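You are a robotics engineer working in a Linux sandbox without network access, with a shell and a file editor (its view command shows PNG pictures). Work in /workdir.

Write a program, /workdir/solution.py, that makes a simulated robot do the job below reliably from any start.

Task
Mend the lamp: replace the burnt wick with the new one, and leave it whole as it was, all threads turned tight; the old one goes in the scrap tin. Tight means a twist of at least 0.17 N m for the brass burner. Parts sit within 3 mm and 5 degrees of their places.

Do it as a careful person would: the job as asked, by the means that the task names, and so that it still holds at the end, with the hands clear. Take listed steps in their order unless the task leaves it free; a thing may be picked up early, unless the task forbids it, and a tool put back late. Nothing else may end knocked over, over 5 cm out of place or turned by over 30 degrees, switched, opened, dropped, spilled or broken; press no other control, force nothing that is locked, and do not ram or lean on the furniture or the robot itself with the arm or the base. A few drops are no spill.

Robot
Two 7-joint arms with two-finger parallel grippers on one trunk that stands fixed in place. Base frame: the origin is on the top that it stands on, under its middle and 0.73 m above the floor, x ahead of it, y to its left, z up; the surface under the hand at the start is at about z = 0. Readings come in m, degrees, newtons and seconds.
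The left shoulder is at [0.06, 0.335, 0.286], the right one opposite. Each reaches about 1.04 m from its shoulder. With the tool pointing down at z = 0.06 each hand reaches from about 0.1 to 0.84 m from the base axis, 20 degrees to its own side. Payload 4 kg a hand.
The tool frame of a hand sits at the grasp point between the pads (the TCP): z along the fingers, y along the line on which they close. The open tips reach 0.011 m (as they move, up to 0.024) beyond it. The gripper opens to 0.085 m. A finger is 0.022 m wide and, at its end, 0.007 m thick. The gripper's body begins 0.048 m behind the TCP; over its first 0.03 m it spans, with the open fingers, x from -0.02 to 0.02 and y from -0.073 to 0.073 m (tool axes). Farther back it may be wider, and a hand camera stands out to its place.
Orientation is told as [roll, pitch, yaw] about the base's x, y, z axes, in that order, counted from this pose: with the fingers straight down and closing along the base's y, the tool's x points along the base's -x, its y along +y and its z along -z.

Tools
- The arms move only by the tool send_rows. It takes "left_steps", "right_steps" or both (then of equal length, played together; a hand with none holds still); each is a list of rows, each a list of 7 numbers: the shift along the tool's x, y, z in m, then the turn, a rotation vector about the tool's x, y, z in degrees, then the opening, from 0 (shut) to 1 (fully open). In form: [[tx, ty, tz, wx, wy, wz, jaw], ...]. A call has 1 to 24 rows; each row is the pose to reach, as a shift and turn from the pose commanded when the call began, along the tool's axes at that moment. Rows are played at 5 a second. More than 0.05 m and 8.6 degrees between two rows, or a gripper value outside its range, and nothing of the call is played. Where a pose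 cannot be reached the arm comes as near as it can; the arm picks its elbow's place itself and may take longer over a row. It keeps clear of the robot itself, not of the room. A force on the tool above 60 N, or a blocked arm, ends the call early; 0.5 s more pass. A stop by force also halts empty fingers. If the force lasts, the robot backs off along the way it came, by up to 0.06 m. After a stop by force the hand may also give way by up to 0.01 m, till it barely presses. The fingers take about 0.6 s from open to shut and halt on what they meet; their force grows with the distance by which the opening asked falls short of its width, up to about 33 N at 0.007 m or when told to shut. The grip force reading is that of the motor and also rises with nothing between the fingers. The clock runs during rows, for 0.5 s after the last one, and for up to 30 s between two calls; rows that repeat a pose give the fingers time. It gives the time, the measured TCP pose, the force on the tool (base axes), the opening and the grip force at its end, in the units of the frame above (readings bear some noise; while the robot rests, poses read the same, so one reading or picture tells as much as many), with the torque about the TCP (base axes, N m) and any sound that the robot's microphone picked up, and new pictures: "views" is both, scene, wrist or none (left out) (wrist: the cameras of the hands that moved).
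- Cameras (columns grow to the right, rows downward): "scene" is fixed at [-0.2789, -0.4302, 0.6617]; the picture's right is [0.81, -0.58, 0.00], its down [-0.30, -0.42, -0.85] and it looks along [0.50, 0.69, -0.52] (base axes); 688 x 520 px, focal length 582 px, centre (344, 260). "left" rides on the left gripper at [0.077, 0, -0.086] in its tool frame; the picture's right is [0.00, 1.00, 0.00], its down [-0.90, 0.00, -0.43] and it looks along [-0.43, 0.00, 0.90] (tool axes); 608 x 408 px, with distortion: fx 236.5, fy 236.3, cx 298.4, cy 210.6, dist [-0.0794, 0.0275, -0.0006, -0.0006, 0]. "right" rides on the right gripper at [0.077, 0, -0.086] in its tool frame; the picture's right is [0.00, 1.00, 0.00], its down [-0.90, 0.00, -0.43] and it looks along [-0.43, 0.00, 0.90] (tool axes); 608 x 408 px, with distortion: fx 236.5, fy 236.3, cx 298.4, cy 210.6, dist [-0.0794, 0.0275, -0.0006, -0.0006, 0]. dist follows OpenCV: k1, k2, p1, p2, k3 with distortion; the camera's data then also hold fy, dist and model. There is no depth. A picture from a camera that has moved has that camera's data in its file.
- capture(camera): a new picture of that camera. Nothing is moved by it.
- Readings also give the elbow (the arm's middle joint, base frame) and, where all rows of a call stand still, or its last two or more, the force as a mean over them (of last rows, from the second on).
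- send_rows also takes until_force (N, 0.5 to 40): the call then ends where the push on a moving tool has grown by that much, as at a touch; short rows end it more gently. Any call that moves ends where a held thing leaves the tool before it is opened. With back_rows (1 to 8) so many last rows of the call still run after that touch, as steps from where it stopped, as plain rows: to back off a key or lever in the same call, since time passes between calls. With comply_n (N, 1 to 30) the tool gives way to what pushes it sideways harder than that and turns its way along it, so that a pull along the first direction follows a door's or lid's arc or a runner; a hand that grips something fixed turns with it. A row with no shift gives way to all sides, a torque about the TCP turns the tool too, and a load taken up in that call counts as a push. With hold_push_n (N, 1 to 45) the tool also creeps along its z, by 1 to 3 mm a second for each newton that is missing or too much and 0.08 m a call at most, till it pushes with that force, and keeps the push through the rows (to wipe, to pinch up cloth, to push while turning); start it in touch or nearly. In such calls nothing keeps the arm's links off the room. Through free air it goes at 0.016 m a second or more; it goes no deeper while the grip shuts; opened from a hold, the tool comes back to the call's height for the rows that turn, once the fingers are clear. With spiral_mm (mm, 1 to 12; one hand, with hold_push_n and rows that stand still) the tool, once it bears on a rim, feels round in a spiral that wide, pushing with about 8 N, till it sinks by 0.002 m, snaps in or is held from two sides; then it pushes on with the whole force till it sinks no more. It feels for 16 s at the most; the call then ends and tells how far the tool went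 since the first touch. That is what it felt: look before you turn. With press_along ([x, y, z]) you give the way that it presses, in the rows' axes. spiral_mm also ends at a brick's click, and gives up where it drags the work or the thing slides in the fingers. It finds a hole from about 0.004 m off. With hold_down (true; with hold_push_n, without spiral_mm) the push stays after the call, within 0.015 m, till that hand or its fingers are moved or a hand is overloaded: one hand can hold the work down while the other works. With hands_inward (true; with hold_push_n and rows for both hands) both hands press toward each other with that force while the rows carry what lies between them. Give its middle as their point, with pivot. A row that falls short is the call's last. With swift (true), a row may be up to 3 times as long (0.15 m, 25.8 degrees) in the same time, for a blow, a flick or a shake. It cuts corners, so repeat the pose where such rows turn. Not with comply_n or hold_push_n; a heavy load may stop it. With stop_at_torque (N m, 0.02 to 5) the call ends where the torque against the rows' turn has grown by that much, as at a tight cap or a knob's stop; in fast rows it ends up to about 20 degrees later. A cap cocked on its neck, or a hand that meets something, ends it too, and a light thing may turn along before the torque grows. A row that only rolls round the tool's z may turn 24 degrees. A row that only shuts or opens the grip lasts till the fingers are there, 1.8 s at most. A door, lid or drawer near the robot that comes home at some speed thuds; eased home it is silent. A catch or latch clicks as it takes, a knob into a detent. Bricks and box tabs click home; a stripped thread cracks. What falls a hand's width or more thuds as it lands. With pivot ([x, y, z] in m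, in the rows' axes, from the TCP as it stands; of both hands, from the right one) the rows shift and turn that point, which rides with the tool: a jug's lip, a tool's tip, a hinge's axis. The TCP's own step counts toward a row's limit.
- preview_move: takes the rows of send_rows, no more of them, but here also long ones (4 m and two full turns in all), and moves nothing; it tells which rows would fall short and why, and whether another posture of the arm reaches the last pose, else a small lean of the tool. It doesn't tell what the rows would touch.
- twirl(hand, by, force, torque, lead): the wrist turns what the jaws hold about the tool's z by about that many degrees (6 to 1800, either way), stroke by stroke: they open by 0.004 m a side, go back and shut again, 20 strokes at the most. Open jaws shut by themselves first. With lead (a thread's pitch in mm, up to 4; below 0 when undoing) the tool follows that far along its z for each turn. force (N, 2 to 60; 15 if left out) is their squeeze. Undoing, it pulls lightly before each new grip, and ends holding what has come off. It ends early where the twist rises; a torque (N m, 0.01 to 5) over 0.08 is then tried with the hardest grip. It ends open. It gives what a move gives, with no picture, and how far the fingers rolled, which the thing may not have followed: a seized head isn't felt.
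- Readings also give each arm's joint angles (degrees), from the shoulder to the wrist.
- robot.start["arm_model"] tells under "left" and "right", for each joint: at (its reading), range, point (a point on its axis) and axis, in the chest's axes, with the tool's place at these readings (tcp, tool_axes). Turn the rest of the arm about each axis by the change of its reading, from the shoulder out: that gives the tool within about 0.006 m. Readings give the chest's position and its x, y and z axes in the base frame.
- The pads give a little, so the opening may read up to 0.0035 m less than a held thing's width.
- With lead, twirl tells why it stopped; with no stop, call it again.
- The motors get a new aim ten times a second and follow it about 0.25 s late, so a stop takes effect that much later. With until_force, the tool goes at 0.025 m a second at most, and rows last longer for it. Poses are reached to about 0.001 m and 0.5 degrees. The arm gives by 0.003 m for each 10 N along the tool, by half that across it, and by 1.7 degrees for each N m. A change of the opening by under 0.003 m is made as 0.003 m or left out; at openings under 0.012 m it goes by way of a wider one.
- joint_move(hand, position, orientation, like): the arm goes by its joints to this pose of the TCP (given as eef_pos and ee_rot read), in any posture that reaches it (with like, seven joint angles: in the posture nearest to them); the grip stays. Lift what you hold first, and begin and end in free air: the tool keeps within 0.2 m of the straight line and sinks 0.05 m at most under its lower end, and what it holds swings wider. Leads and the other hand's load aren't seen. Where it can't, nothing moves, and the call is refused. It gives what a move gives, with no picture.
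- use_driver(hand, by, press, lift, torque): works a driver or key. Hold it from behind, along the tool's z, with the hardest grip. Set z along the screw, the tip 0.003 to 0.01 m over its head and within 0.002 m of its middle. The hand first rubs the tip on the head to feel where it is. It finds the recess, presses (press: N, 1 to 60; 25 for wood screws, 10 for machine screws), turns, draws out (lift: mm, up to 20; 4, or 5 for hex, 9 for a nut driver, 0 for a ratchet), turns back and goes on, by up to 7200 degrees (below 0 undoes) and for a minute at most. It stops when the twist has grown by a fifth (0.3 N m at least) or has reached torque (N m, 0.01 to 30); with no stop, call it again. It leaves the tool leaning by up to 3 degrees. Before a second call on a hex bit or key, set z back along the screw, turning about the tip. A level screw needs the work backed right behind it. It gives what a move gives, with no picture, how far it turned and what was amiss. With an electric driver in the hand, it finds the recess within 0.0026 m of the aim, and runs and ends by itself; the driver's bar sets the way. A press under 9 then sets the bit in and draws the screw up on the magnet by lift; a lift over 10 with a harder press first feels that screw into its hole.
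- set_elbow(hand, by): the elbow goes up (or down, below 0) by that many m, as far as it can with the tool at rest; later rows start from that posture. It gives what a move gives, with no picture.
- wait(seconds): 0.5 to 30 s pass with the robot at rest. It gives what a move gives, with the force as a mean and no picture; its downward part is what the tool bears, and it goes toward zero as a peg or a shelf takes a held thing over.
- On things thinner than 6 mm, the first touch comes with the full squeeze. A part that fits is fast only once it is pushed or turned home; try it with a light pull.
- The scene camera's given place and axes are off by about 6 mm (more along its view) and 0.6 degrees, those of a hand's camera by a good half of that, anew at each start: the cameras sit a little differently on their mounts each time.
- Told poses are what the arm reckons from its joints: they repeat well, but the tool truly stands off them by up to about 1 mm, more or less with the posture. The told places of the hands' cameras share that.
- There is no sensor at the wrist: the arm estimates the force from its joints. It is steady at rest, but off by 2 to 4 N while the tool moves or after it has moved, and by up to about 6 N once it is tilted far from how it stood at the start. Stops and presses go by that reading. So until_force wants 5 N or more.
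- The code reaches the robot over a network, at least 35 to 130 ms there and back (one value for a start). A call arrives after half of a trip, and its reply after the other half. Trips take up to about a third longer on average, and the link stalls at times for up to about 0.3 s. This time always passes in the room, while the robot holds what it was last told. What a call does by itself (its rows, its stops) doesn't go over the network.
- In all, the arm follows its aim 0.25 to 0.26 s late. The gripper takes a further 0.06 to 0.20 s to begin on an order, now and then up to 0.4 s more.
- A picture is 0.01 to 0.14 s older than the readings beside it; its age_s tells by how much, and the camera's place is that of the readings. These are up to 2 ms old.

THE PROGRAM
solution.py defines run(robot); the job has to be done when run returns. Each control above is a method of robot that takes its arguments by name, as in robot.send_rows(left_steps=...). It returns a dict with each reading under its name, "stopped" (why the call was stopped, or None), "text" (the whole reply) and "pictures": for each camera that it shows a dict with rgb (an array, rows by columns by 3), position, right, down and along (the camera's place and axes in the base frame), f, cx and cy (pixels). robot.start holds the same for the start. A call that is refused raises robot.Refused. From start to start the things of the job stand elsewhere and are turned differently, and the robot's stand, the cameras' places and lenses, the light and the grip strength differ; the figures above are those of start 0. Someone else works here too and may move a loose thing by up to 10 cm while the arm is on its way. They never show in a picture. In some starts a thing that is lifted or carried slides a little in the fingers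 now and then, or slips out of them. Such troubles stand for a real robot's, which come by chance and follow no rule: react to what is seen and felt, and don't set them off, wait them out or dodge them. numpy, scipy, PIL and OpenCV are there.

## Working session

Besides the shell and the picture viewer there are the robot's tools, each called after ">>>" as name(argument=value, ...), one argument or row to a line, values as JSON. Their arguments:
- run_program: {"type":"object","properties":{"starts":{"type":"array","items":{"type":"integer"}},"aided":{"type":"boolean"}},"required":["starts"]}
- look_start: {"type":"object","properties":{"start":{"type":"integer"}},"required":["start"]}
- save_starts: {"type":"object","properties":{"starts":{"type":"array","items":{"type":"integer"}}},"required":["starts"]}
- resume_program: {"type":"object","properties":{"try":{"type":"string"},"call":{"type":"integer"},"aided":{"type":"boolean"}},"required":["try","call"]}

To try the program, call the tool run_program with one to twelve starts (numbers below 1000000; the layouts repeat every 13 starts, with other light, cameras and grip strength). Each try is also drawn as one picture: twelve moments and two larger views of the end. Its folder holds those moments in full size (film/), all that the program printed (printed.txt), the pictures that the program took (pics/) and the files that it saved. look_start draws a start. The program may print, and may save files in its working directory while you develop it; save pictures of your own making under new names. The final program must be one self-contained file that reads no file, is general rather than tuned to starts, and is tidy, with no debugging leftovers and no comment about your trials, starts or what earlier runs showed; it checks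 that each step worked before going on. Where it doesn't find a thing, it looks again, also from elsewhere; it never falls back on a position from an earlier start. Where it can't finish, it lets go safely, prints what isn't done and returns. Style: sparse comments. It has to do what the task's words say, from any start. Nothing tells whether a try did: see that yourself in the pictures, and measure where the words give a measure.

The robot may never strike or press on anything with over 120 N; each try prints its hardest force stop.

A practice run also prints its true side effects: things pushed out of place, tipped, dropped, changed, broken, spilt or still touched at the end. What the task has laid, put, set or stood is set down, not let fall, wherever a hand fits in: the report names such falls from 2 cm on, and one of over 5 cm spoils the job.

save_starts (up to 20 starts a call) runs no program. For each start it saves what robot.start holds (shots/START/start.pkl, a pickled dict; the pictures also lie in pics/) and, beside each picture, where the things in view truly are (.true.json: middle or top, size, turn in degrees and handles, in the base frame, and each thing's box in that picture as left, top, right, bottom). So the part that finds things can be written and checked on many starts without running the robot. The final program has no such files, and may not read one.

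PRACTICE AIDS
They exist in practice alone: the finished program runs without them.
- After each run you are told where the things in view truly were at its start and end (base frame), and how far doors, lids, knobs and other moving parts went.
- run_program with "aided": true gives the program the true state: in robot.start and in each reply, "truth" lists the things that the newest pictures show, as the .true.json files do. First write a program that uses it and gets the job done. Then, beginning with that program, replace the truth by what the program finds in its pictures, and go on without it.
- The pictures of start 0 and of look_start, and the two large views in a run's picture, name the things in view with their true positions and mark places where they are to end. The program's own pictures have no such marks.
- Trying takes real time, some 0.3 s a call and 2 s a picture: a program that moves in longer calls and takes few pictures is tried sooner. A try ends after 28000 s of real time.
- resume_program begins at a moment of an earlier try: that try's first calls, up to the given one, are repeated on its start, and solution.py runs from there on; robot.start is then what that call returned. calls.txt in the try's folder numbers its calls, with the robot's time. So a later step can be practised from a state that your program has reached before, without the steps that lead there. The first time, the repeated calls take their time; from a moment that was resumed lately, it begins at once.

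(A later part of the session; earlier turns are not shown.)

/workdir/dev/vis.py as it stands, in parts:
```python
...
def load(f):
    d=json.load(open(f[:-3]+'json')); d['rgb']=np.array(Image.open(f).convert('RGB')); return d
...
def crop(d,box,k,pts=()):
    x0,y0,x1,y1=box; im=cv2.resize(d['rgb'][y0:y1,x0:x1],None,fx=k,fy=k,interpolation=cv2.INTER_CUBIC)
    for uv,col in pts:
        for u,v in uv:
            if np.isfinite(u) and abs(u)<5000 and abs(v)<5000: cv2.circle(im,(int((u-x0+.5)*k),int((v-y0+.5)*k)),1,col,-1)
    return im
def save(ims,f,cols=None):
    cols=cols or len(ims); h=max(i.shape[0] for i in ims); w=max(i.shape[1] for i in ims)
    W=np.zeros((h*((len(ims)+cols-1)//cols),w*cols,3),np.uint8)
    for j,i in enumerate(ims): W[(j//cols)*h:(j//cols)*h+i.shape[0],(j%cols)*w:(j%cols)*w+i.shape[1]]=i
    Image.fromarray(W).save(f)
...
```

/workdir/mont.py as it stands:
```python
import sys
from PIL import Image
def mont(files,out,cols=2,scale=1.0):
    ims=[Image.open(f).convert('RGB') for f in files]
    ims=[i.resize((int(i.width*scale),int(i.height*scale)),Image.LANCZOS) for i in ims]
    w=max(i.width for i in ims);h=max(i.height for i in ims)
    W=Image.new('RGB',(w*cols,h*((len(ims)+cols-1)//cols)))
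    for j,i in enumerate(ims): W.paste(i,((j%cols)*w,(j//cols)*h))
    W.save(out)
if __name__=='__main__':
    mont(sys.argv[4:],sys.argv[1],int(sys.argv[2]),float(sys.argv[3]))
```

```bash
cd /workdir && cat src/e_plan.py src/f_hands.py build.py dev/vis.py dev/collect.py
```

```text
# ---------------------------------------------------------------- arms and routes

SIDES = ("left", "right")
MAST = (((0.0, 0.0, 0.12), (-0.15, 0.0, 0.75), 0.022), ((-0.1, 0.0, 0.1), (0.045, 0.0, 0.1), 0.036),
        ((0.0, 0.0, 0.0), (0.0, 0.0, 0.04), 0.055), ((-0.14, 0.0, 0.72), (-0.14, 0.0, 0.85), 0.09))
PEDESTALS = {side: ((0.06, y, 0.0), (0.06, y, 0.286), 0.055) for side, y in zip(SIDES, (0.33, -0.33))}
HAND_BALLS = np.array([(0, 0.052, -0.048, 0.022), (0, -0.052, -0.048, 0.022), (0, 0.048, -0.078, 0.025),
                       (0, -0.048, -0.078, 0.025), (0, 0, -0.085, 0.04), (0, 0, -0.135, 0.046),
                       (0.08, 0, -0.098, 0.026), (0.055, 0.025, -0.165, 0.028), (0.055, -0.025, -0.165, 0.028),
                       (0, 0, -0.19, 0.047), (0, 0, -0.25, 0.047), (0, 0, -0.31, 0.052)])


def rod_distance(points, rod):
    a, b = np.array(rod[0]), np.array(rod[1])
    t = np.clip((points - a) @ (b - a) / ((b - a) @ (b - a)), 0, 1)
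    return np.linalg.norm(points - a - t[..., None] * (b - a), axis=-1) - rod[2]


def rotation_between(a, b):
    """Rotation vectors, in the base frame, that take the axes a to the axes b."""
    product = b @ np.swapaxes(a, -1, -2)
    return Rotation.from_matrix(product.reshape(-1, 3, 3)).as_rotvec().reshape(*product.shape[:-2], 3)


class Kinematics:
    def __init__(self, model, chest, chest_axes):
        self.zero = np.radians(model["at"])
        self.limits = np.radians(model["range"])
        self.points = chest + np.array(model["point"]) @ chest_axes
        self.axes = unit(np.array(model["axis"]) @ chest_axes)
        self.tcp = chest + np.array(model["tcp"]) @ chest_axes
        self.tool = Rotation.from_matrix((np.array(model["tool_axes"]) @ chest_axes).T).as_matrix()

    def chain(self, q):
        rotation = np.broadcast_to(np.eye(3), (len(q), 3, 3))
        offset = np.zeros((len(q), 3))
        points, axes = [], []
        for j, (point, axis) in enumerate(zip(self.points, self.axes)):
            points.append(rotation @ point + offset)
            axes.append(rotation @ axis)
            angle = (q[:, j] - self.zero[j])[:, None, None]
            cross = np.cross(np.eye(3), axis)
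            rotation = rotation @ (np.eye(3) + np.sin(angle) * cross + (1 - np.cos(angle)) * (cross @ cross))
            offset = points[-1] - rotation @ point
        return np.stack(points, 1), np.stack(axes, 1), rotation @ self.tcp + offset, rotation @ self.tool

    def approach(self, q, position, tool, rounds):
        """Least joint motion toward the poses, as the arm itself moves. Gives joints and what is missing."""
        for count in range(rounds + 1):
            points, axes, tcp, now = self.chain(q)
            error = np.concatenate([position - tcp, 0.3 * rotation_between(now, tool)], -1)
            if count == rounds:
                return q, np.linalg.norm(error, axis=-1)
            slopes = np.concatenate([np.cross(axes, tcp[:, None] - points), 0.3 * axes], -1)
            square = np.swapaxes(slopes, 1, 2) @ slopes + 1e-4 * np.eye(6)
            step = (slopes @ np.linalg.solve(square, error[..., None]))[..., 0]
            step /= np.maximum(np.abs(step).max(-1, keepdims=True) / 0.5, 1)
            q = np.clip(q + step, *self.limits.T)

    def postures(self, position, tool):
        """Joint angles with several elbow places for each pose, and the index of the pose."""
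        swivels = np.radians([-90, -60, -30, 0, 30, 60, 90])
        index = np.repeat(np.arange(len(position)), len(swivels))
        position, tool, swivel = position[index], tool[index], np.resize(swivels, len(index))
        q = np.tile(np.radians([0, 20, 0, 80, 0, 80, 0]), (len(index), 1))
        wrist = position - 0.31 * tool[..., 2] - self.points[1]
        q[:, 0] = (np.arctan2(wrist[:, 1], wrist[:, 0]) + 0.6 * swivel) * self.axes[0, 2]
        q[:, 2] = swivel * self.axes[0, 2]
        q[:, 1] += 0.4 * np.abs(swivel)
        _, axes, _, now = self.chain(q)
        q[:, 6] = np.clip(np.arctan2(np.sum(np.cross(now[..., 0], tool[..., 0]) * axes[:, 6], -1),
                                     np.sum(now[..., 0] * tool[..., 0], -1)), -2.8, 2.8)
        q, missing = self.approach(q, position, tool, 25)
        return q[missing < 0.001], index[missing < 0.001]

    def balls(self, q, gap):
        """Spheres that cover the fingers, the hand and the arm, in that order."""
        points, _, tcp, tool = self.chain(q)
        fingers = [(0, s * (gap / 2 + y), z, r) for s in (1, -1) for y, z, r in ((0.003, 0.008, 0.012), (0.01, -0.015, 0.015))]
        local = np.vstack([fingers, HAND_BALLS])
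        centres = [tcp[:, None] + local[:, :3] @ np.swapaxes(tool, 1, 2)]
        for a, b, shares in ((5, 3, (0.25, 0.5, 0.75, 1.0)), (3, 1, (0.2, 0.4, 0.6))):
            centres.append(points[:, [a]] + np.array(shares)[:, None] * (points[:, [b]] - points[:, [a]]))
        return np.concatenate(centres, 1), np.concatenate([local[:, 3], [0.045, 0.045, 0.05, 0.06, 0.05, 0.045, 0.045]]), tcp, tool


@dataclass
class Room:
    """What the arm has to keep clear of: posts (x, y, radius, top), rods and a field of distances to the rest."""
    posts: list
    rods: list
    field: np.ndarray

    def distance(self, centres, tcp):
        cells = np.clip(np.rint((centres - FIELD_CORNER) / FIELD_CELL).astype(int), 0, np.array(self.field.shape) - 1)
        result = self.field[cells[..., 0], cells[..., 1], cells[..., 2]]
        for x, y, radius, top in self.posts:
            out, up = np.hypot(centres[..., 0] - x, centres[..., 1] - y) - radius, centres[..., 2] - top
            distance = np.where((out > 0) & (up > 0), np.hypot(out, up), np.maximum(out, up))
            distance[np.hypot(tcp[:, 0] - x, tcp[:, 1] - y) < 0.012] = 1.0
            result = np.minimum(result, distance)
        return result


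def posture_cost(arm, room, q, gap, load=None):
    """0 for an easy posture with room to spare, 1 and more where it touches or jams. load: (reach, radius)."""
    centres, radii, tcp, tool = arm.balls(q, gap)
    table = (centres[:, 4:, 2] - radii[4:]).min(1)
    robot = np.min([(rod_distance(centres, rod) - radii).min(1) for rod in room.rods[1:]], 0)
    robot = np.minimum(robot, (rod_distance(centres, room.rods[0]) - radii)[:, :-7].min(1))
    things = (room.distance(centres, tcp) - radii).min(1)
    if load is not None:
        end = tcp + (load[0] - load[1]) * tool[..., 2]
        things = np.minimum(things, room.distance(end[:, None], tcp)[:, 0] - load[1] + 0.015)
    joints = np.minimum(q - arm.limits[:, 0], arm.limits[:, 1] - q).min(1)
    elbow = centres[:, -4]
    return (np.maximum(1 - things / 0.03, 0) ** 2 * 1.5 + np.maximum(1 - table / 0.02, 0) ** 2
            + np.maximum(1 - (robot - 0.005) / 0.04, 0) ** 2 + np.maximum(1 - joints / 0.3, 0) ** 2 * 0.5
            + np.maximum(0.45 - elbow[:, 2], 0) * 3 + np.maximum(np.abs(elbow[:, 1]) - 0.45, 0) * 5
            + np.maximum(-elbow[:, 0] - 0.08, 0) * 5)


def route_cost(arm, room, q, positions, tools, gaps, loads):
    """Follows routes (candidate, stop, ...) from the joints q. Gives the worst posture's cost for each."""
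    worst = posture_cost(arm, room, q, gaps[0])
    for k in range(1, positions.shape[1]):
        way, rotation = positions[:, k] - positions[:, k - 1], rotation_between(tools[:, k - 1], tools[:, k])
        count = int(max(np.linalg.norm(way, axis=1).max() / 0.04, np.linalg.norm(rotation, axis=1).max() / 0.3)) + 1
        for share in np.arange(1, count + 1) / count:
            q, missing = arm.approach(q, positions[:, k - 1] + share * way, turn(share * rotation) @ tools[:, k - 1], 2)
            worst = np.maximum(worst, posture_cost(arm, room, q, gaps[k], loads[k]) + np.maximum(missing - 0.001, 0) * 300)
    return worst


def swing_cost(arm, room, start, q, gap):
    """The cost of going by the joints from start to each of q."""
    shares = np.linspace(0.1, 0.9, 9)[:, None, None]
    between = (start + shares * (q - start)).reshape(-1, 7)
    return posture_cost(arm, room, between, gap).reshape(len(shares), -1).max(0)


# ---------------------------------------------------------------- the robot's controls

class Hand:
    """One arm with its gripper and camera. readings is shared between the two."""

    def __init__(self, robot, side, readings):
        self.robot, self.side, self.readings = robot, side, readings
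        self.arm = Kinematics(readings["arm_model"][side], np.array(readings["chest position"]),
                              np.array(readings["chest axes"]))
        self.mount = np.zeros(6)
        self.calibrated = False
        self.opening = 1.0

    def read(self, name):
        return np.array(self.readings[f"{self.side}_{name}"], float)

    @property
    def position(self):
        return self.read("eef_pos")

    @property
    def tool(self):
        return Rotation.from_euler("xyz", self.read("ee_rot"), degrees=True).as_matrix() @ DOWN

    @property
    def joints(self):
        return np.radians(self.read("joint angles"))

    @property
    def gap(self):
        return float(self.read("finger_gap"))

    def call(self, control, **arguments):
        """Gives why the call was stopped, or an empty text."""
        reply = getattr(self.robot, control)(**arguments)
        self.readings.update(reply)
        return reply["stopped"] or ""

    def row(self, position, tool):
        now = self.tool
        steps = np.concatenate([(position - self.position) @ now, np.degrees(rotation_between(now, tool) @ now)])
        return np.append(steps, self.opening)

    def play(self, rows, **options):
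        return self.call("send_rows", **{f"{self.side}_steps": np.array(rows).tolist()}, **options)

    def glide(self, position, tool=None, step=0.04, **options):
        """Goes straight to the pose. Gives why it was stopped, or an empty text."""
        tool = self.tool if tool is None else tool
        for _ in range(4):
            row = self.row(position, tool)
            count = int(max(np.linalg.norm(row[:3]) / step, np.linalg.norm(row[3:6]) / 8)) + 1
            stopped = self.play([np.append(row[:6] * k / count, self.opening) for k in range(1, min(count, 24) + 1)], **options)
            if stopped or count <= 24:
                break
        return stopped

    def move(self, position, tool=None, step=0.04):
        stopped = self.glide(position, tool, step)
        if stopped:
            raise Trouble(stopped)
        if np.linalg.norm(self.position - position) > 0.006:
            raise Trouble(f"the {self.side} hand fell short")

    def settle(self, position, tool):
        """Takes out what is left of the way, in free air."""
        for _ in range(5):
            row = self.row(position, tool)
            if np.linalg.norm(row[:3]) < 0.00025 and np.linalg.norm(row[3:6]) < 0.25:
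                break
            self.move(position, tool, 0.01)

    def grip(self, gap):
        self.opening = float(np.clip(gap / FULL_GAP, 0, 1))
        self.play([[0, 0, 0, 0, 0, 0, self.opening]])

    def can_follow(self, positions, tools):
        rows = [self.row(position, tool).tolist() for position, tool in zip(positions, tools)]
        try:
            return "fall short" not in self.robot.preview_move(**{f"{self.side}_steps": rows})["text"]
        except self.robot.Refused:
            return False

    def swing_to(self, q, position, tool):
        orientation = Rotation.from_matrix(tool @ DOWN).as_euler("xyz", degrees=True)
        try:
            stopped = self.call("joint_move", hand=self.side, position=position.tolist(),
                                orientation=orientation.tolist(), like=np.degrees(q).tolist())
        except self.robot.Refused:
            return False
        if stopped:
            raise Trouble(stopped)
        return True

    def view(self, picture):
        return View(picture, self.position, self.tool, self.gap, self.mount)

    def look(self):
        return self.view(self.robot.capture(camera=self.side)["pictures"][self.side])


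import glob,sys
src=''.join(open(f).read() for f in sorted(glob.glob('/workdir/src/*.py')))
src=src.rstrip()+'\n'
open('/workdir/dev/sol.py','w').write(src)
if len(sys.argv)>1:
    extra=''.join('\n\n'+open(f).read() for f in sys.argv[1:] if f!='final')
    open('/workdir/solution.py','w').write(src+extra)
import numpy as np, cv2, json, glob
from PIL import Image
from scipy.spatial.transform import Rotation as Rot
def load(f):
    d=json.load(open(f[:-3]+'json')); d['rgb']=np.array(Image.open(f).convert('RGB')); return d
def proj(d,P,off=np.zeros(6)):
    Rc=np.array([d['right'],d['down'],d['along']]); X=(np.asarray(P)-np.array(d['position']))@Rc.T
    X=(X-off[:3])@Rot.from_rotvec(off[3:]).as_matrix()
    x,y=X[...,0]/X[...,2],X[...,1]/X[...,2]; k1,k2,p1,p2,_=d.get('dist',[0]*5); r=x*x+y*y; s=1+k1*r+k2*r*r
    return np.stack([d['f']*(x*s+2*p1*x*y+p2*(r+2*x*x))+d['cx'],d.get('fy',d['f'])*(y*s+p1*(r+2*y*y)+2*p2*x*y)+d['cy']],-1)
def circ(c,z,r,n=90):
    a=np.linspace(0,2*np.pi,n,endpoint=False); return np.stack([c[0]+r*np.cos(a),c[1]+r*np.sin(a),0*a+z],-1)
def crop(d,box,k,pts=()):
    x0,y0,x1,y1=box; im=cv2.resize(d['rgb'][y0:y1,x0:x1],None,fx=k,fy=k,interpolation=cv2.INTER_CUBIC)
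    for uv,col in pts:
        for u,v in uv:
            if np.isfinite(u) and abs(u)<5000 and abs(v)<5000: cv2.circle(im,(int((u-x0+.5)*k),int((v-y0+.5)*k)),1,col,-1)
    return im
def save(ims,f,cols=None):
    cols=cols or len(ims); h=max(i.shape[0] for i in ims); w=max(i.shape[1] for i in ims)
    W=np.zeros((h*((len(ims)+cols-1)//cols),w*cols,3),np.uint8)
    for j,i in enumerate(ims): W[(j//cols)*h:(j//cols)*h+i.shape[0],(j%cols)*w:(j%cols)*w+i.shape[1]]=i
    Image.fromarray(W).save(f)
import sol as S
CAMR=np.array([[0,1,0],[-0.9026,0,-0.4305],[-0.4305,0,0.9026]]).T
def mkview(f,gap,mount):
    d=load(f); A=np.array([d['right'],d['down'],d['along']]).T; R=A@CAMR.T
    v=S.View(d,np.array(d['position'])-R@[0.077,0,-0.086],R,gap,mount); v.d=d; v.f=f; return v
def overlay(v,bodies,k=3,pad=25,reach=2,others=(),mask=False):
    pts=[];al=[]
    for b in bodies:
        for e in b.shape.edges:
            P,n,f,s=S.trace(v,b,e,[o for o in list(bodies)+list(others) if o is not b],reach)
            uv=v.project(P); al.append(uv); ok=(s>2.5)&(np.abs(f-np.sum(uv*n,-1))<1)
            pts+= [(uv[ok],(0,255,0)),(uv[~ok],(255,0,255))]
    al=np.concatenate(al)
    if len(al)==0: al=np.array([[0,0],[600,400]])
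    lo=np.maximum(al.min(0)-pad,0).astype(int); hi=np.minimum(al.max(0)+pad,[608,408]).astype(int)
    d=v.d
    if mask:
        d=dict(d); im=d['rgb'].copy(); e=cv2.morphologyEx((v.open>.5).astype(np.uint8),cv2.MORPH_GRADIENT,np.ones((2,2),np.uint8))>0; im[e]=(255,255,0); d['rgb']=im
    return crop(d,(*lo,*hi),k,pts)
def dims(obs,shape,lock=(),reach=2):
    "obs: list of (view, body, others); returns the shape with re-estimated measures"
    out=[]
    for i,e in enumerate(shape.edges):
        kind,m,sh=e; m=np.array(m); J=[];r=[];w=[]
        for v,b,o in obs:
            b=S.replace(b,shape=shape)
            P,n,f,s=S.trace(v,b,e,o,reach)
            if not len(P): continue
            F=S.frame_along(b.axis); loc=(P-b.foot)@F; rad=S.unit(loc*[1,1,0])@F.T
            g=lambda D:np.sum((v.project(P+1e-4*D)-v.project(P))*n,-1)/1e-4
            ax=b.axis+0*rad
            if kind=='rim': j=[g(ax),g(rad)]
            elif kind=='ball': j=[g(ax),g(rad*np.hypot(loc[:,0],loc[:,1])[:,None]/m[1]),g(ax*(loc[:,2:]-m[0])/m[2])]
            else:
                t=((loc[:,2]-m[0])/(m[1]-m[0]))[:,None]; j=[0*t[:,0],0*t[:,0],g(rad*(1-t)),g(rad*t)]
            J.append(np.array(j).T); r.append(f-np.sum(v.project(P)*n,-1)); w.append(np.minimum(s/10,1)**2)
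        J,r,w=map(np.concatenate,(J,r,w))
        if i in lock: J[:,0]=0
        x=np.zeros(len(m))
        for sc in (1,.5,.5):
            W=w/(1+((r-J@x)/sc)**2)**2; x=np.linalg.solve((J.T*W)@J+np.eye(len(m))*1e5,(J.T*W)@r)
        res=r-J@x
        out.append(((kind,tuple(float(a) for a in np.round(m+x,5)),sh),len(r),float(np.mean((np.abs(res)<.7)&(w>.06)).round(2)),float(np.median(np.abs(res[w>.06])).round(2))))
    return S.replace(shape,edges=tuple(o[0] for o in out)),out
def run(robot):
    import pickle
    rd=dict(robot.start); H={s:Hand(robot,s,rd) for s in SIDES}; h=H['left']; o=H['right']
    L=np.array([0.328,-0.057,0]); W=np.array([0.158,-0.121,0])
    o.move(np.array([0.25,-0.42,0.5]))
    log=[]
    def snap(tag):
        r=robot.capture(camera='left'); log.append((tag,r['pictures']['left'],h.position,h.tool,h.gap,r['truth'])); pickle.dump(log,open('log.pkl','wb'))
    room=Room([(*L[:2],.06,.1),(*L[:2],.026,.28),(0.21,0.45,0.2,0.27)],[PEDESTALS['left'],PEDESTALS['right'],*MAST,((0.06,-.33,.286),(0.1,-.35,.7),.06),((.25,-.42,.5),(.25,-.42,.8),.08)],np.ones((2,2,2)))
    def go(p,T):
        q,_=h.arm.postures(p[None],T[None])
        if not len(q): print('no ik'); return False
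        c=np.maximum(posture_cost(h.arm,room,q,.085),swing_cost(h.arm,room,h.joints,q,.085))+0.05*np.abs(q-h.joints).max(1); k=np.argmin(c)
        if c[k]>0.9: print('costly',c[k].round(2)); return False
        t=rd['clock']; ok=h.swing_to(q[k],p,T)
        print('go',ok,c[k].round(2),'dt',round(rd['clock']-t,1),'dq',np.degrees(h.joints-q[k]).round(0),'dp',((h.position-p)*1000).round(1))
        return ok
    def views(tag,target,spec):
        for yaw,pitch,back,dx in spec:
            T=upright_tool(np.radians(yaw))@turn(np.radians(pitch)*Y)
            p=target-back*T[:,2]-dx*T[:,0]
            if go(p,T): snap(tag)
    S1=[(y,0,b,dx) for y,b,dx in ((0,.05,0),(-60,.05,.03),(-120,.05,0),(180,.06,.04),(120,.05,0),(60,.05,.03))]
    S2=[(60,30,.09,0),(0,-30,.09,0),(-90,30,.09,0),(-90,-30,.09,0)]
    views('whole',L+.278*Z,S1)
    T=upright_tool(0.0); C=np.array([0.40,0.12,0]); B=np.array([0.26,0.10,0]); O=np.array([0.19,0.04,0])
    def put(P,z,up):
        h.move(at_height(h.position,up),step=.02); snap('up'); h.move(P+up*Z,step=.02); h.move(P+(z+.012)*Z,step=.02); h.glide(P+(z-.01)*Z,until_force=6); snap('down'); h.grip(.085); h.move(P+.26*Z)
    go(L+.33*Z,T); h.move(L+.255*Z); h.settle(L+.255*Z,T); h.grip(0); snap('grip chimney'); put(C,.127,.305)
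    room.posts[1]=(*L[:2],.026,.17); room.posts.append((*C[:2],.022,.15))
    views('burner on',L+.166*Z,S1+S2)
    go(L+.22*Z,T); h.settle(L+.22*Z,T)
    for step,n in ((.004,1),(.004,1),(.004,1),(.004,3),(.01,2),(.004,5)):
        p=h.position; h.play([[0,0,step*k,0,0,0,1] for k in range(1,n+1)]); print('down',step,n,((h.position-L)*1000).round(1),h.read('ee_rot'),h.read('wrist_force'))
    h.move(L+.138*Z); h.settle(L+.138*Z,T); snap('pre'); h.grip(0); snap('grip burner')
    t=rd['clock']; print(h.call('twirl',hand='left',by=-1080,force=20,lead=-2),rd['clock']-t,rd.get('fingers rolled'),rd.get('strokes'),h.position,h.read('ee_rot'),h.read('wrist_force')); snap('off')
    h.opening=0
    put(B,.026,.21)
    views('old on',L+.166*Z,S1+S2[:2])
    go(L+.22*Z,T); h.grip(.05); h.move(L+.16*Z); h.settle(L+.16*Z,T); h.grip(0); snap('grip old'); put(O,.04,.22)
    views('bare',L+.166*Z,S1+S2)
    S3=[(0,0,.05,0),(-90,0,.05,0.02),(90,0,.05,0),(180,0,.05,.02),(90,30,.07,0),(-90,-30,.07,0)]
    for tag,P in (('chimney',C+.15*Z),('burner',B+.046*Z),('new',W+.046*Z)):
        h.move(at_height(h.position,.27)); go(P*[1,1,0]+.27*Z,T)
        views(tag,P,S3 if tag!='new' else S3[:3]+S3[4:])
```

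```bash
cd /workdir && cat dev/t2.py dev/t3.py dev/layouts.py; ls runs/012_start10 runs/012_start10/pics | head -80; cat runs/012_start10/printed.txt | head -90
```

```text
from vis import *
mount=np.zeros(6)
P=lambda r,n:f'runs/{r}_start0/pics/{n:03d}_right.png'
spec=[('003',8,.085,'bwc'),('003',11,.085,'bwc'),('003',14,.085,'bwc'),('004',27,.085,'bw'),('004',31,.085,'bw'),('004',33,.085,'bw'),('004',35,.085,'bw'),
('006',88,.085,'w'),('006',90,.051,'w'),('006',108,.085,''),('006',110,.085,''),('006',114,.085,''),('006',83,.085,'')]
import os
for f in sorted(glob.glob('runs/005_start0/pics/*_right.png'))[:10]: spec.append(('005',int(os.path.basename(f)[:3]),.051,'bw'))
V=[mkview(P(r,n),g,mount) for r,n,g,_ in spec]
L=np.array([.122,.166,0]); Z=S.Z
shape=S.LAMP; lamp=S.Body(shape,L,Z)
def oth(c,lamp): return ([S.Body(S.BURNER,lamp.point(.112),Z)] if 'b' in c else [])
for it in range(8):
    lamp=S.replace(lamp,shape=shape)
    lamp,sup=S.fit(V,lamp,calibrate=True,others=oth('',lamp),reaches=(8,6,4) if it<2 else (3,2))
    shape,out=dims([(v,lamp,oth(s[3],lamp)) for v,s in zip(V,spec)],shape,lock=(3,),reach=5 if it<3 else 2)
    print(lamp.foot.round(4),round(sup,2),(mount*1000).round(1))
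for o in out: print(o)
save([overlay(V[i],[lamp],k=2.5,mask=True,pad=40) for i in (2,3,8,10,11,14)],'tmp/a.png',3)
np.save('tmp/mount0.npy',mount)
import sol as S, numpy as np, time
from layouts import layout
for i in range(13):
    l=layout(i); st=l['start']; out=[]
    for side in S.SIDES:
        arm=S.Kinematics(st['arm_model'][side],np.array(st['chest position']),np.array(st['chest axes']))
        other=[s for s in S.SIDES if s!=side][0]
        room=S.Room([(*l['lamp'],.058,.1),(*l['lamp'],.026,.166)],[S.PEDESTALS[side],S.PEDESTALS[other],*S.MAST],np.ones((2,2,2)))
        for name,zs in (('lamp',(0.34,0.138)),('wick',(0.25,0.04)),('tin',(0.22,0.044))):
            if l[name] is None: out.append('   -   '); continue
            yaws=np.radians(np.arange(0,360,15)); tools=S.upright_tool(yaws); p=np.tile([*l[name],zs[0]],(len(yaws),1))
            q,idx=arm.postures(p,tools)
            if not len(q): out.append('  none '); continue
            P=np.stack([p[idx],p[idx]*[1,1,0]+[0,0,zs[1]]],1); T=np.stack([tools[idx]]*2,1)
            c=S.route_cost(arm,room,q,P,T,[.07,.07],[None,None])
            out.append(f'{c.min():4.2f}/{len(set(idx[c<0.5])):2d}')
        out.append('|')
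    print(i,' '.join(out),l['lamp'],l['wick'],l['tin'])
import json,pickle,numpy as np
def layout(i):
    T={}
    for j in range(i%13,33,13):
        for c in ('scene','left','right'):
            for t in json.load(open(f'/workdir/shots/{j}/pics/000_{c}.true.json'))['things']: T[t['name']]=t
    g=lambda n:np.array((T[n].get('centre') or T[n]['top'])[:2]) if n in T else None
    return dict(lamp=g('oil lamp base'),wick=g('new wick'),tin=g('paraffin scrap'),leaf=T.get('lamp leaflet'),start=pickle.load(open(f'/workdir/shots/{i}/start.pkl','rb')))
runs/012_start10:
calls.txt
film
film.png
log.pkl
pics
printed.txt
solution.py

runs/012_start10/pics:
000_left.json
000_left.png
000_right.json
000_right.png
000_scene.json
000_scene.png
003_left.json
003_left.png
006_left.json
006_left.png
009_left.json
009_left.png
011_left.json
011_left.png
014_left.json
014_left.png
016_left.json
016_left.png
027_left.json
027_left.png
029_left.json
029_left.png
034_left.json
034_left.png
039_left.json
039_left.png
042_left.json
042_left.png
045_left.json
045_left.png
047_left.json
047_left.png
050_left.json
050_left.png
052_left.json
052_left.png
055_left.json
055_left.png
057_left.json
057_left.png
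060_left.json
060_left.png
062_left.json
062_left.png
084_left.json
084_left.png
086_left.json
086_left.png
089_left.json
089_left.png
091_left.json
091_left.png
095_left.json
095_left.png
101_left.json
101_left.png
104_left.json
104_left.png
106_left.json
106_left.png
108_left.json
108_left.png
110_left.json
110_left.png
113_left.json
113_left.png
115_left.json
115_left.png
117_left.json
117_left.png
go True 0.07 dt 2.2 dq [-1.  0. -2. -0.  1.  0. -0.] dp [ 0.1 -0.2  0.2]
go True 0.29 dt 3.2 dq [-0. -0. -0.  0.  0. -0. -0.] dp [-0.1  0.6 -0.3]
go True 0.27 dt 16.1 dq [-1.  1. -3.  0.  2.  0. -1.] dp [ 0.1 -0.1  0.3]
go True 0.04 dt 3.5 dq [ 0. -0.  1. -0. -1. -0.  1.] dp [ 0.5  0.3 -0.1]
go True 0.05 dt 4.2 dq [ 1. -1.  3.  0. -2. -1.  1.] dp [ 0.3  0.3 -0.5]
go True 0.05 dt 4.0 dq [ 0. -1.  2.  0. -2. -1.  1.] dp [-0.6 -0.1  0.1]
go True 0.05 dt 4.1 dq [ 0. -0.  0.  0. -0. -0.  0.] dp [-0.2  0.  -0.4]
go True 0.03 dt 2.5 dq [-0. -0.  0.  0. -1. -0.  0.] dp [-0.5 -0.3 -0.2]
go True 0.06 dt 3.9 dq [ 0. -0.  0. -0. -0.  0.  0.] dp [-0.1  0.1 -0.1]
go True 0.29 dt 15.5 dq [ 2. -1.  4.  0. -3. -1.  2.] dp [-0.2  0.2 -0.1]
go True 0.05 dt 3.7 dq [-0.  0. -1. -0.  1.  0. -1.] dp [-0.3 -0.1 -0.2]
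go True 0.05 dt 3.8 dq [ 1. -2.  4. -0. -3. -2.  2.] dp [-0.1 -0.4 -0. ]
go True 0.06 dt 3.9 dq [ 0. -0.  1.  0. -0. -0.  0.] dp [ 0.  -0.2 -0.1]
go True 0.03 dt 2.4 dq [ 0. -1.  1. -0. -1.  0.  1.] dp [ 0.5  0.5 -0. ]
go True 0.56 dt 3.5 dq [ 0. -2.  3. -0. -2. -2.  1.] dp [-0.3  0.   0.3]
go True 0.5 dt 11.6 dq [ 1. -0.  3. -0. -2. -0.  1.] dp [ 0.6 -0.4 -0.1]
go True 0.12 dt 5.1 dq [ 2. -1.  3. -0. -4.  0.  4.] dp [-0.2  0.1  0.2]
go True 0.19 dt 12.1 dq [ 0. -0.  1.  0. -1. -1.  0.] dp [-0.5 -0.1 -0.1]
down 0.004 1 [ -0.5  -0.5 215.5] [ 0.  -0.4 -0.4] [ 0.5 -0.6  0.1]
down 0.004 1 [ -0.4  -0.7 211.6] [ 0.  -0.4 -0.4] [ 1.1  1.1 -0.6]
down 0.004 1 [ -0.4  -0.8 207.7] [ 0.  -0.4 -0.4] [-0.5 -1.2 -0.7]
down 0.004 3 [ -0.6  -0.7 195.8] [ 0.  -0.3 -0.4] [ 0.8 -0.1  0.6]
down 0.01 2 [  0.   -0.5 175.3] [ 0.  -0.4 -0.4] [ 0.6  0.  -0.5]
down 0.004 5 [-1.000e-01 -2.000e-01  1.552e+02] [ 0.  -0.4 -0.4] [ 0.7 -0.3  0.1]
 69.69999999999999 -851.0 6 [ 0.3289 -0.0571  0.1423] [ -0.5  -0.5 -49.6] [ 1.3 -1.1 -0.5]
go True 0.26 dt 15.9 dq [ 0. -0.  0.  0. -0. -0.  0.] dp [ 0.1  0.  -0. ]
go True 0.33 dt 15.5 dq [ 1.  0.  1. -0. -1.  0.  1.] dp [-0.2  0.2 -0. ]
go True 0.05 dt 3.9 dq [-0. -0. -0. -0. -0.  0.  0.] dp [-0.1  0.3  0.1]
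go True 0.05 dt 3.9 dq [ 0. -0.  0.  0. -0.  0.  0.] dp [0.5 0.3 0.1]
go True 0.05 dt 3.6 dq [-1. -0. -1.  0.  1. -0. -0.] dp [ 0.2  0.  -0.3]
go True 0.06 dt 4.2 dq [-2. -0. -3.  0.  2. -0. -2.] dp [-0.1  0.   0.2]
go True 0.03 dt 2.8 dq [-3.  0. -4. -0.  2. -0. -1.] dp [0.2 0.4 0.2]
go True 0.24 dt 5.8 dq [ 0. -2.  3. -0. -2. -2.  1.] dp [-0.3  0.2  0.4]
go True 0.06 dt 3.1 dq [ 0. -0.  1. -0. -1. -0.  1.] dp [0.5 0.  0.7]
Traceback (most recent call last):
  File "solution.py", line 572, in run
    go(L+.22*Z,T); h.grip(.05); h.move(L+.16*Z); h.settle(L+.16*Z,T); h.grip(0); snap('grip old'); put(O,.04,.22)
                                ~~~~~~^^^^^^^^^
  File "solution.py", line 494, in move
    raise Trouble(f"the {self.side} hand fell short")
<run_path>.Trouble: the left hand fell short
```

View /workdir/start0/pics/000_scene.png

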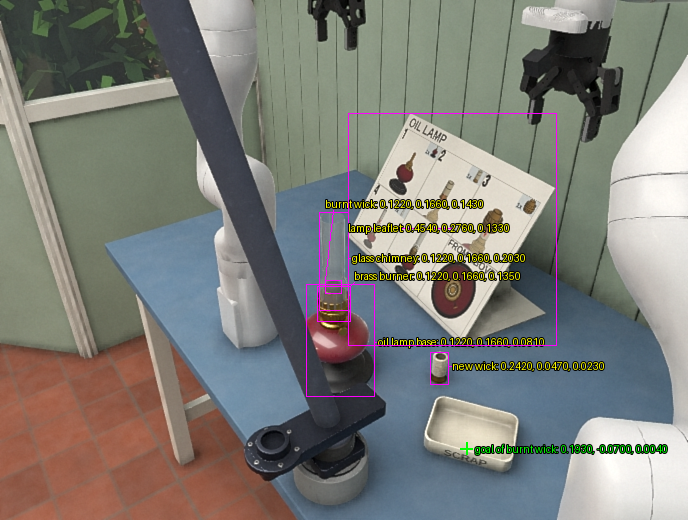

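```bash
cd /workdir && python3 mont.py tmp/a.png 3 0.8 runs/012_start10/pics/{003,009,027,039,055,057,062,084,086,089,104,117}_left.png
```

```text
(no output)
```

View /workdir/tmp/a.png

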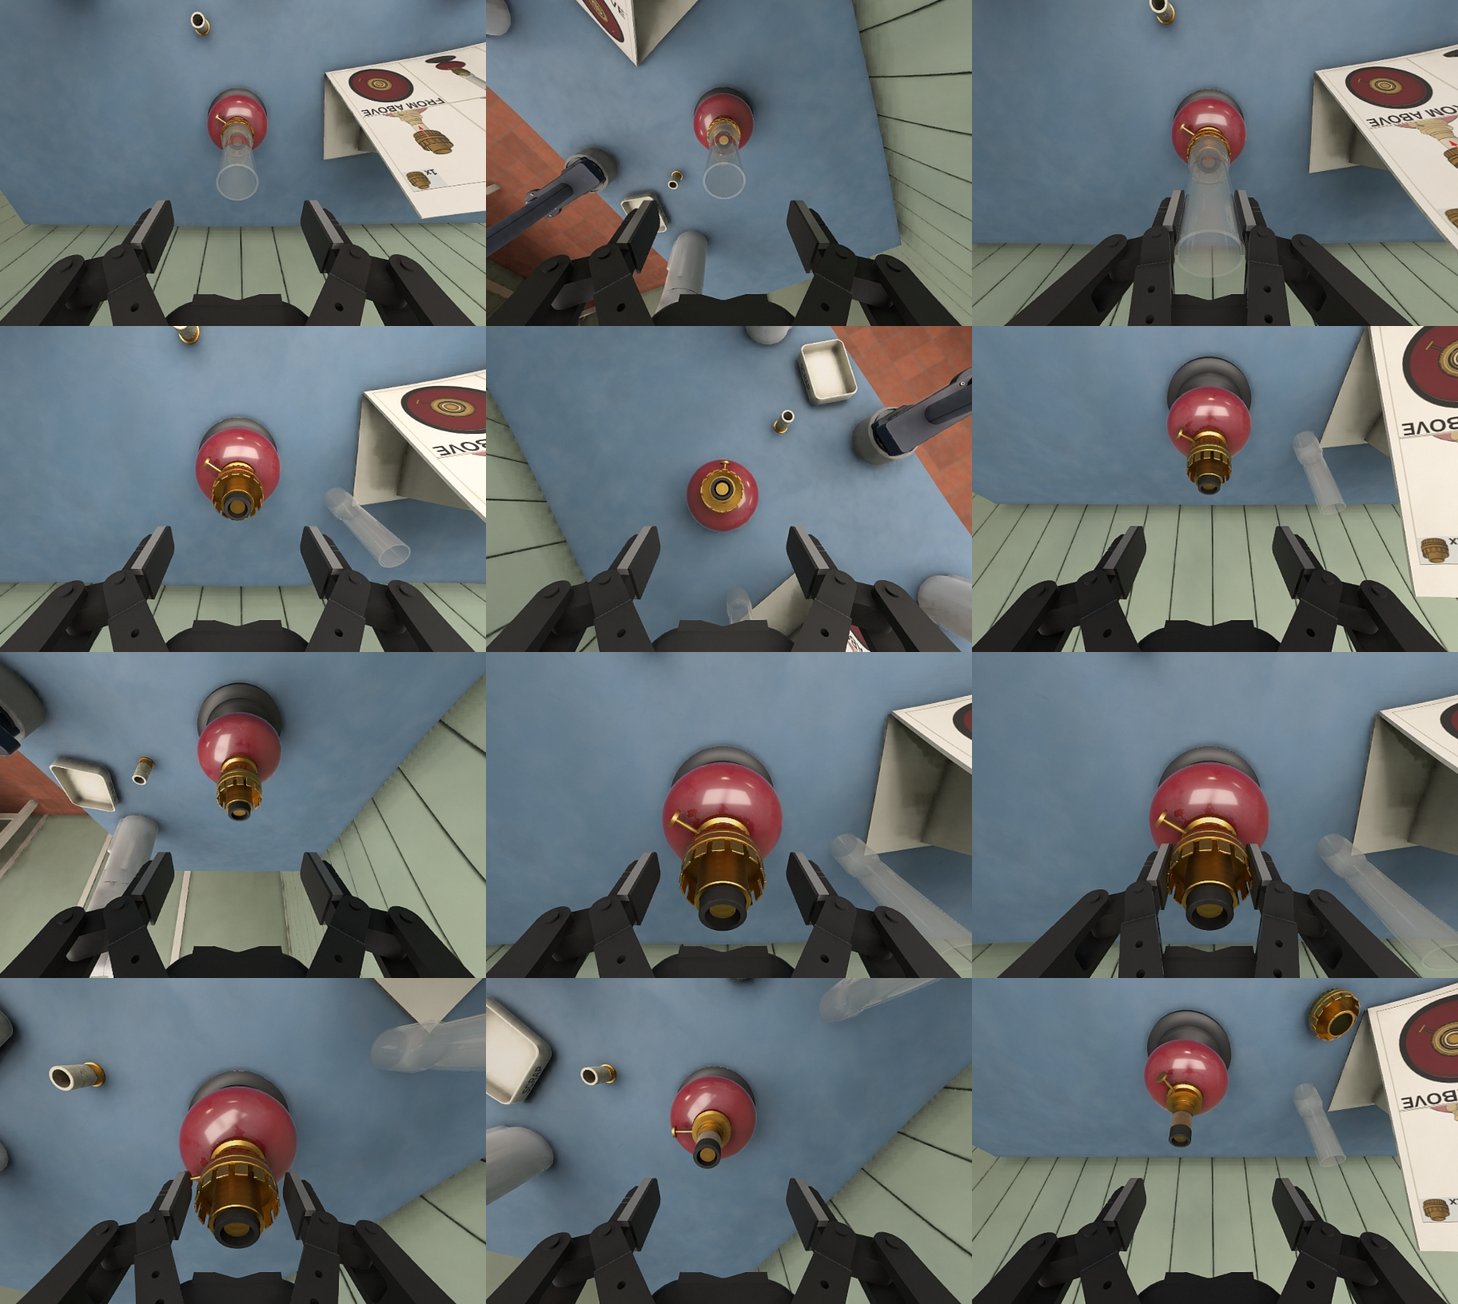

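```bash
cd /workdir && cat > dev/t4.py <<'EOF'
from vis import *
import pickle
log=pickle.load(open('runs/012_start10/log.pkl','rb'))
for i,e in enumerate(log): print(i,e[0],e[2].round(4),round(e[4],4))
ims=[crop(log[19][1],(210,100,390,370),4),crop(log[15][1],(230,25,370,225),5),crop(log[31][1],(200,25,340,225),5),crop(log[24][1],(160,90,330,290),5)]
save(ims,'tmp/a.png',2)
EOF
python3 dev/t4.py
```

```text
0 whole [ 0.3281 -0.0572  0.3282] 0.0851
1 whole [ 0.3429 -0.0824  0.3277] 0.0851
2 whole [ 0.3281 -0.0571  0.3283] 0.0851
3 whole [ 0.2885 -0.0567  0.3379] 0.0851
4 whole [ 0.3283 -0.0567  0.3275] 0.0851
5 whole [ 0.3424 -0.0311  0.3281] 0.0851
6 grip chimney [ 0.328  -0.0567  0.2554] 0.0352
7 up [ 0.3276 -0.0564  0.3055] 0.0352
8 down [0.399  0.1202 0.1273] 0.0352
9 burner on [ 0.3275 -0.0573  0.2158] 0.0847
10 burner on [ 0.3429 -0.0829  0.2159] 0.0847
11 burner on [ 0.3278 -0.0568  0.2159] 0.0847
12 burner on [ 0.2877 -0.0571  0.2258] 0.0847
13 burner on [ 0.3279 -0.0574  0.216 ] 0.0847
14 burner on [ 0.343  -0.0312  0.2159] 0.0847
15 burner on [ 0.351  -0.0175  0.2439] 0.0847
16 burner on [ 0.2827 -0.057   0.2442] 0.0847
17 burner on [ 0.3286 -0.1024  0.2438] 0.0847
18 burner on [ 0.3278 -0.0119  0.2441] 0.0847
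19 pre [ 0.3281 -0.057   0.1377] 0.0847
20 grip burner [ 0.328  -0.0576  0.1382] 0.0507
21 off [ 0.3289 -0.0571  0.1423] 0.064
22 up [ 0.3284 -0.0574  0.2102] 0.0492
23 down [0.2596 0.1013 0.0322] 0.0492
24 old on [ 0.3281 -0.057   0.216 ] 0.0847
25 old on [ 0.3428 -0.0828  0.216 ] 0.0847
26 old on [ 0.3279 -0.0567  0.2161] 0.0847
27 old on [ 0.2885 -0.0567  0.2261] 0.0847
28 old on [ 0.3282 -0.057   0.2157] 0.0847
29 old on [ 0.3429 -0.031   0.2162] 0.0847
30 old on [ 0.3507 -0.0176  0.2441] 0.0847
31 old on [ 0.2827 -0.0568  0.2443] 0.0847
```

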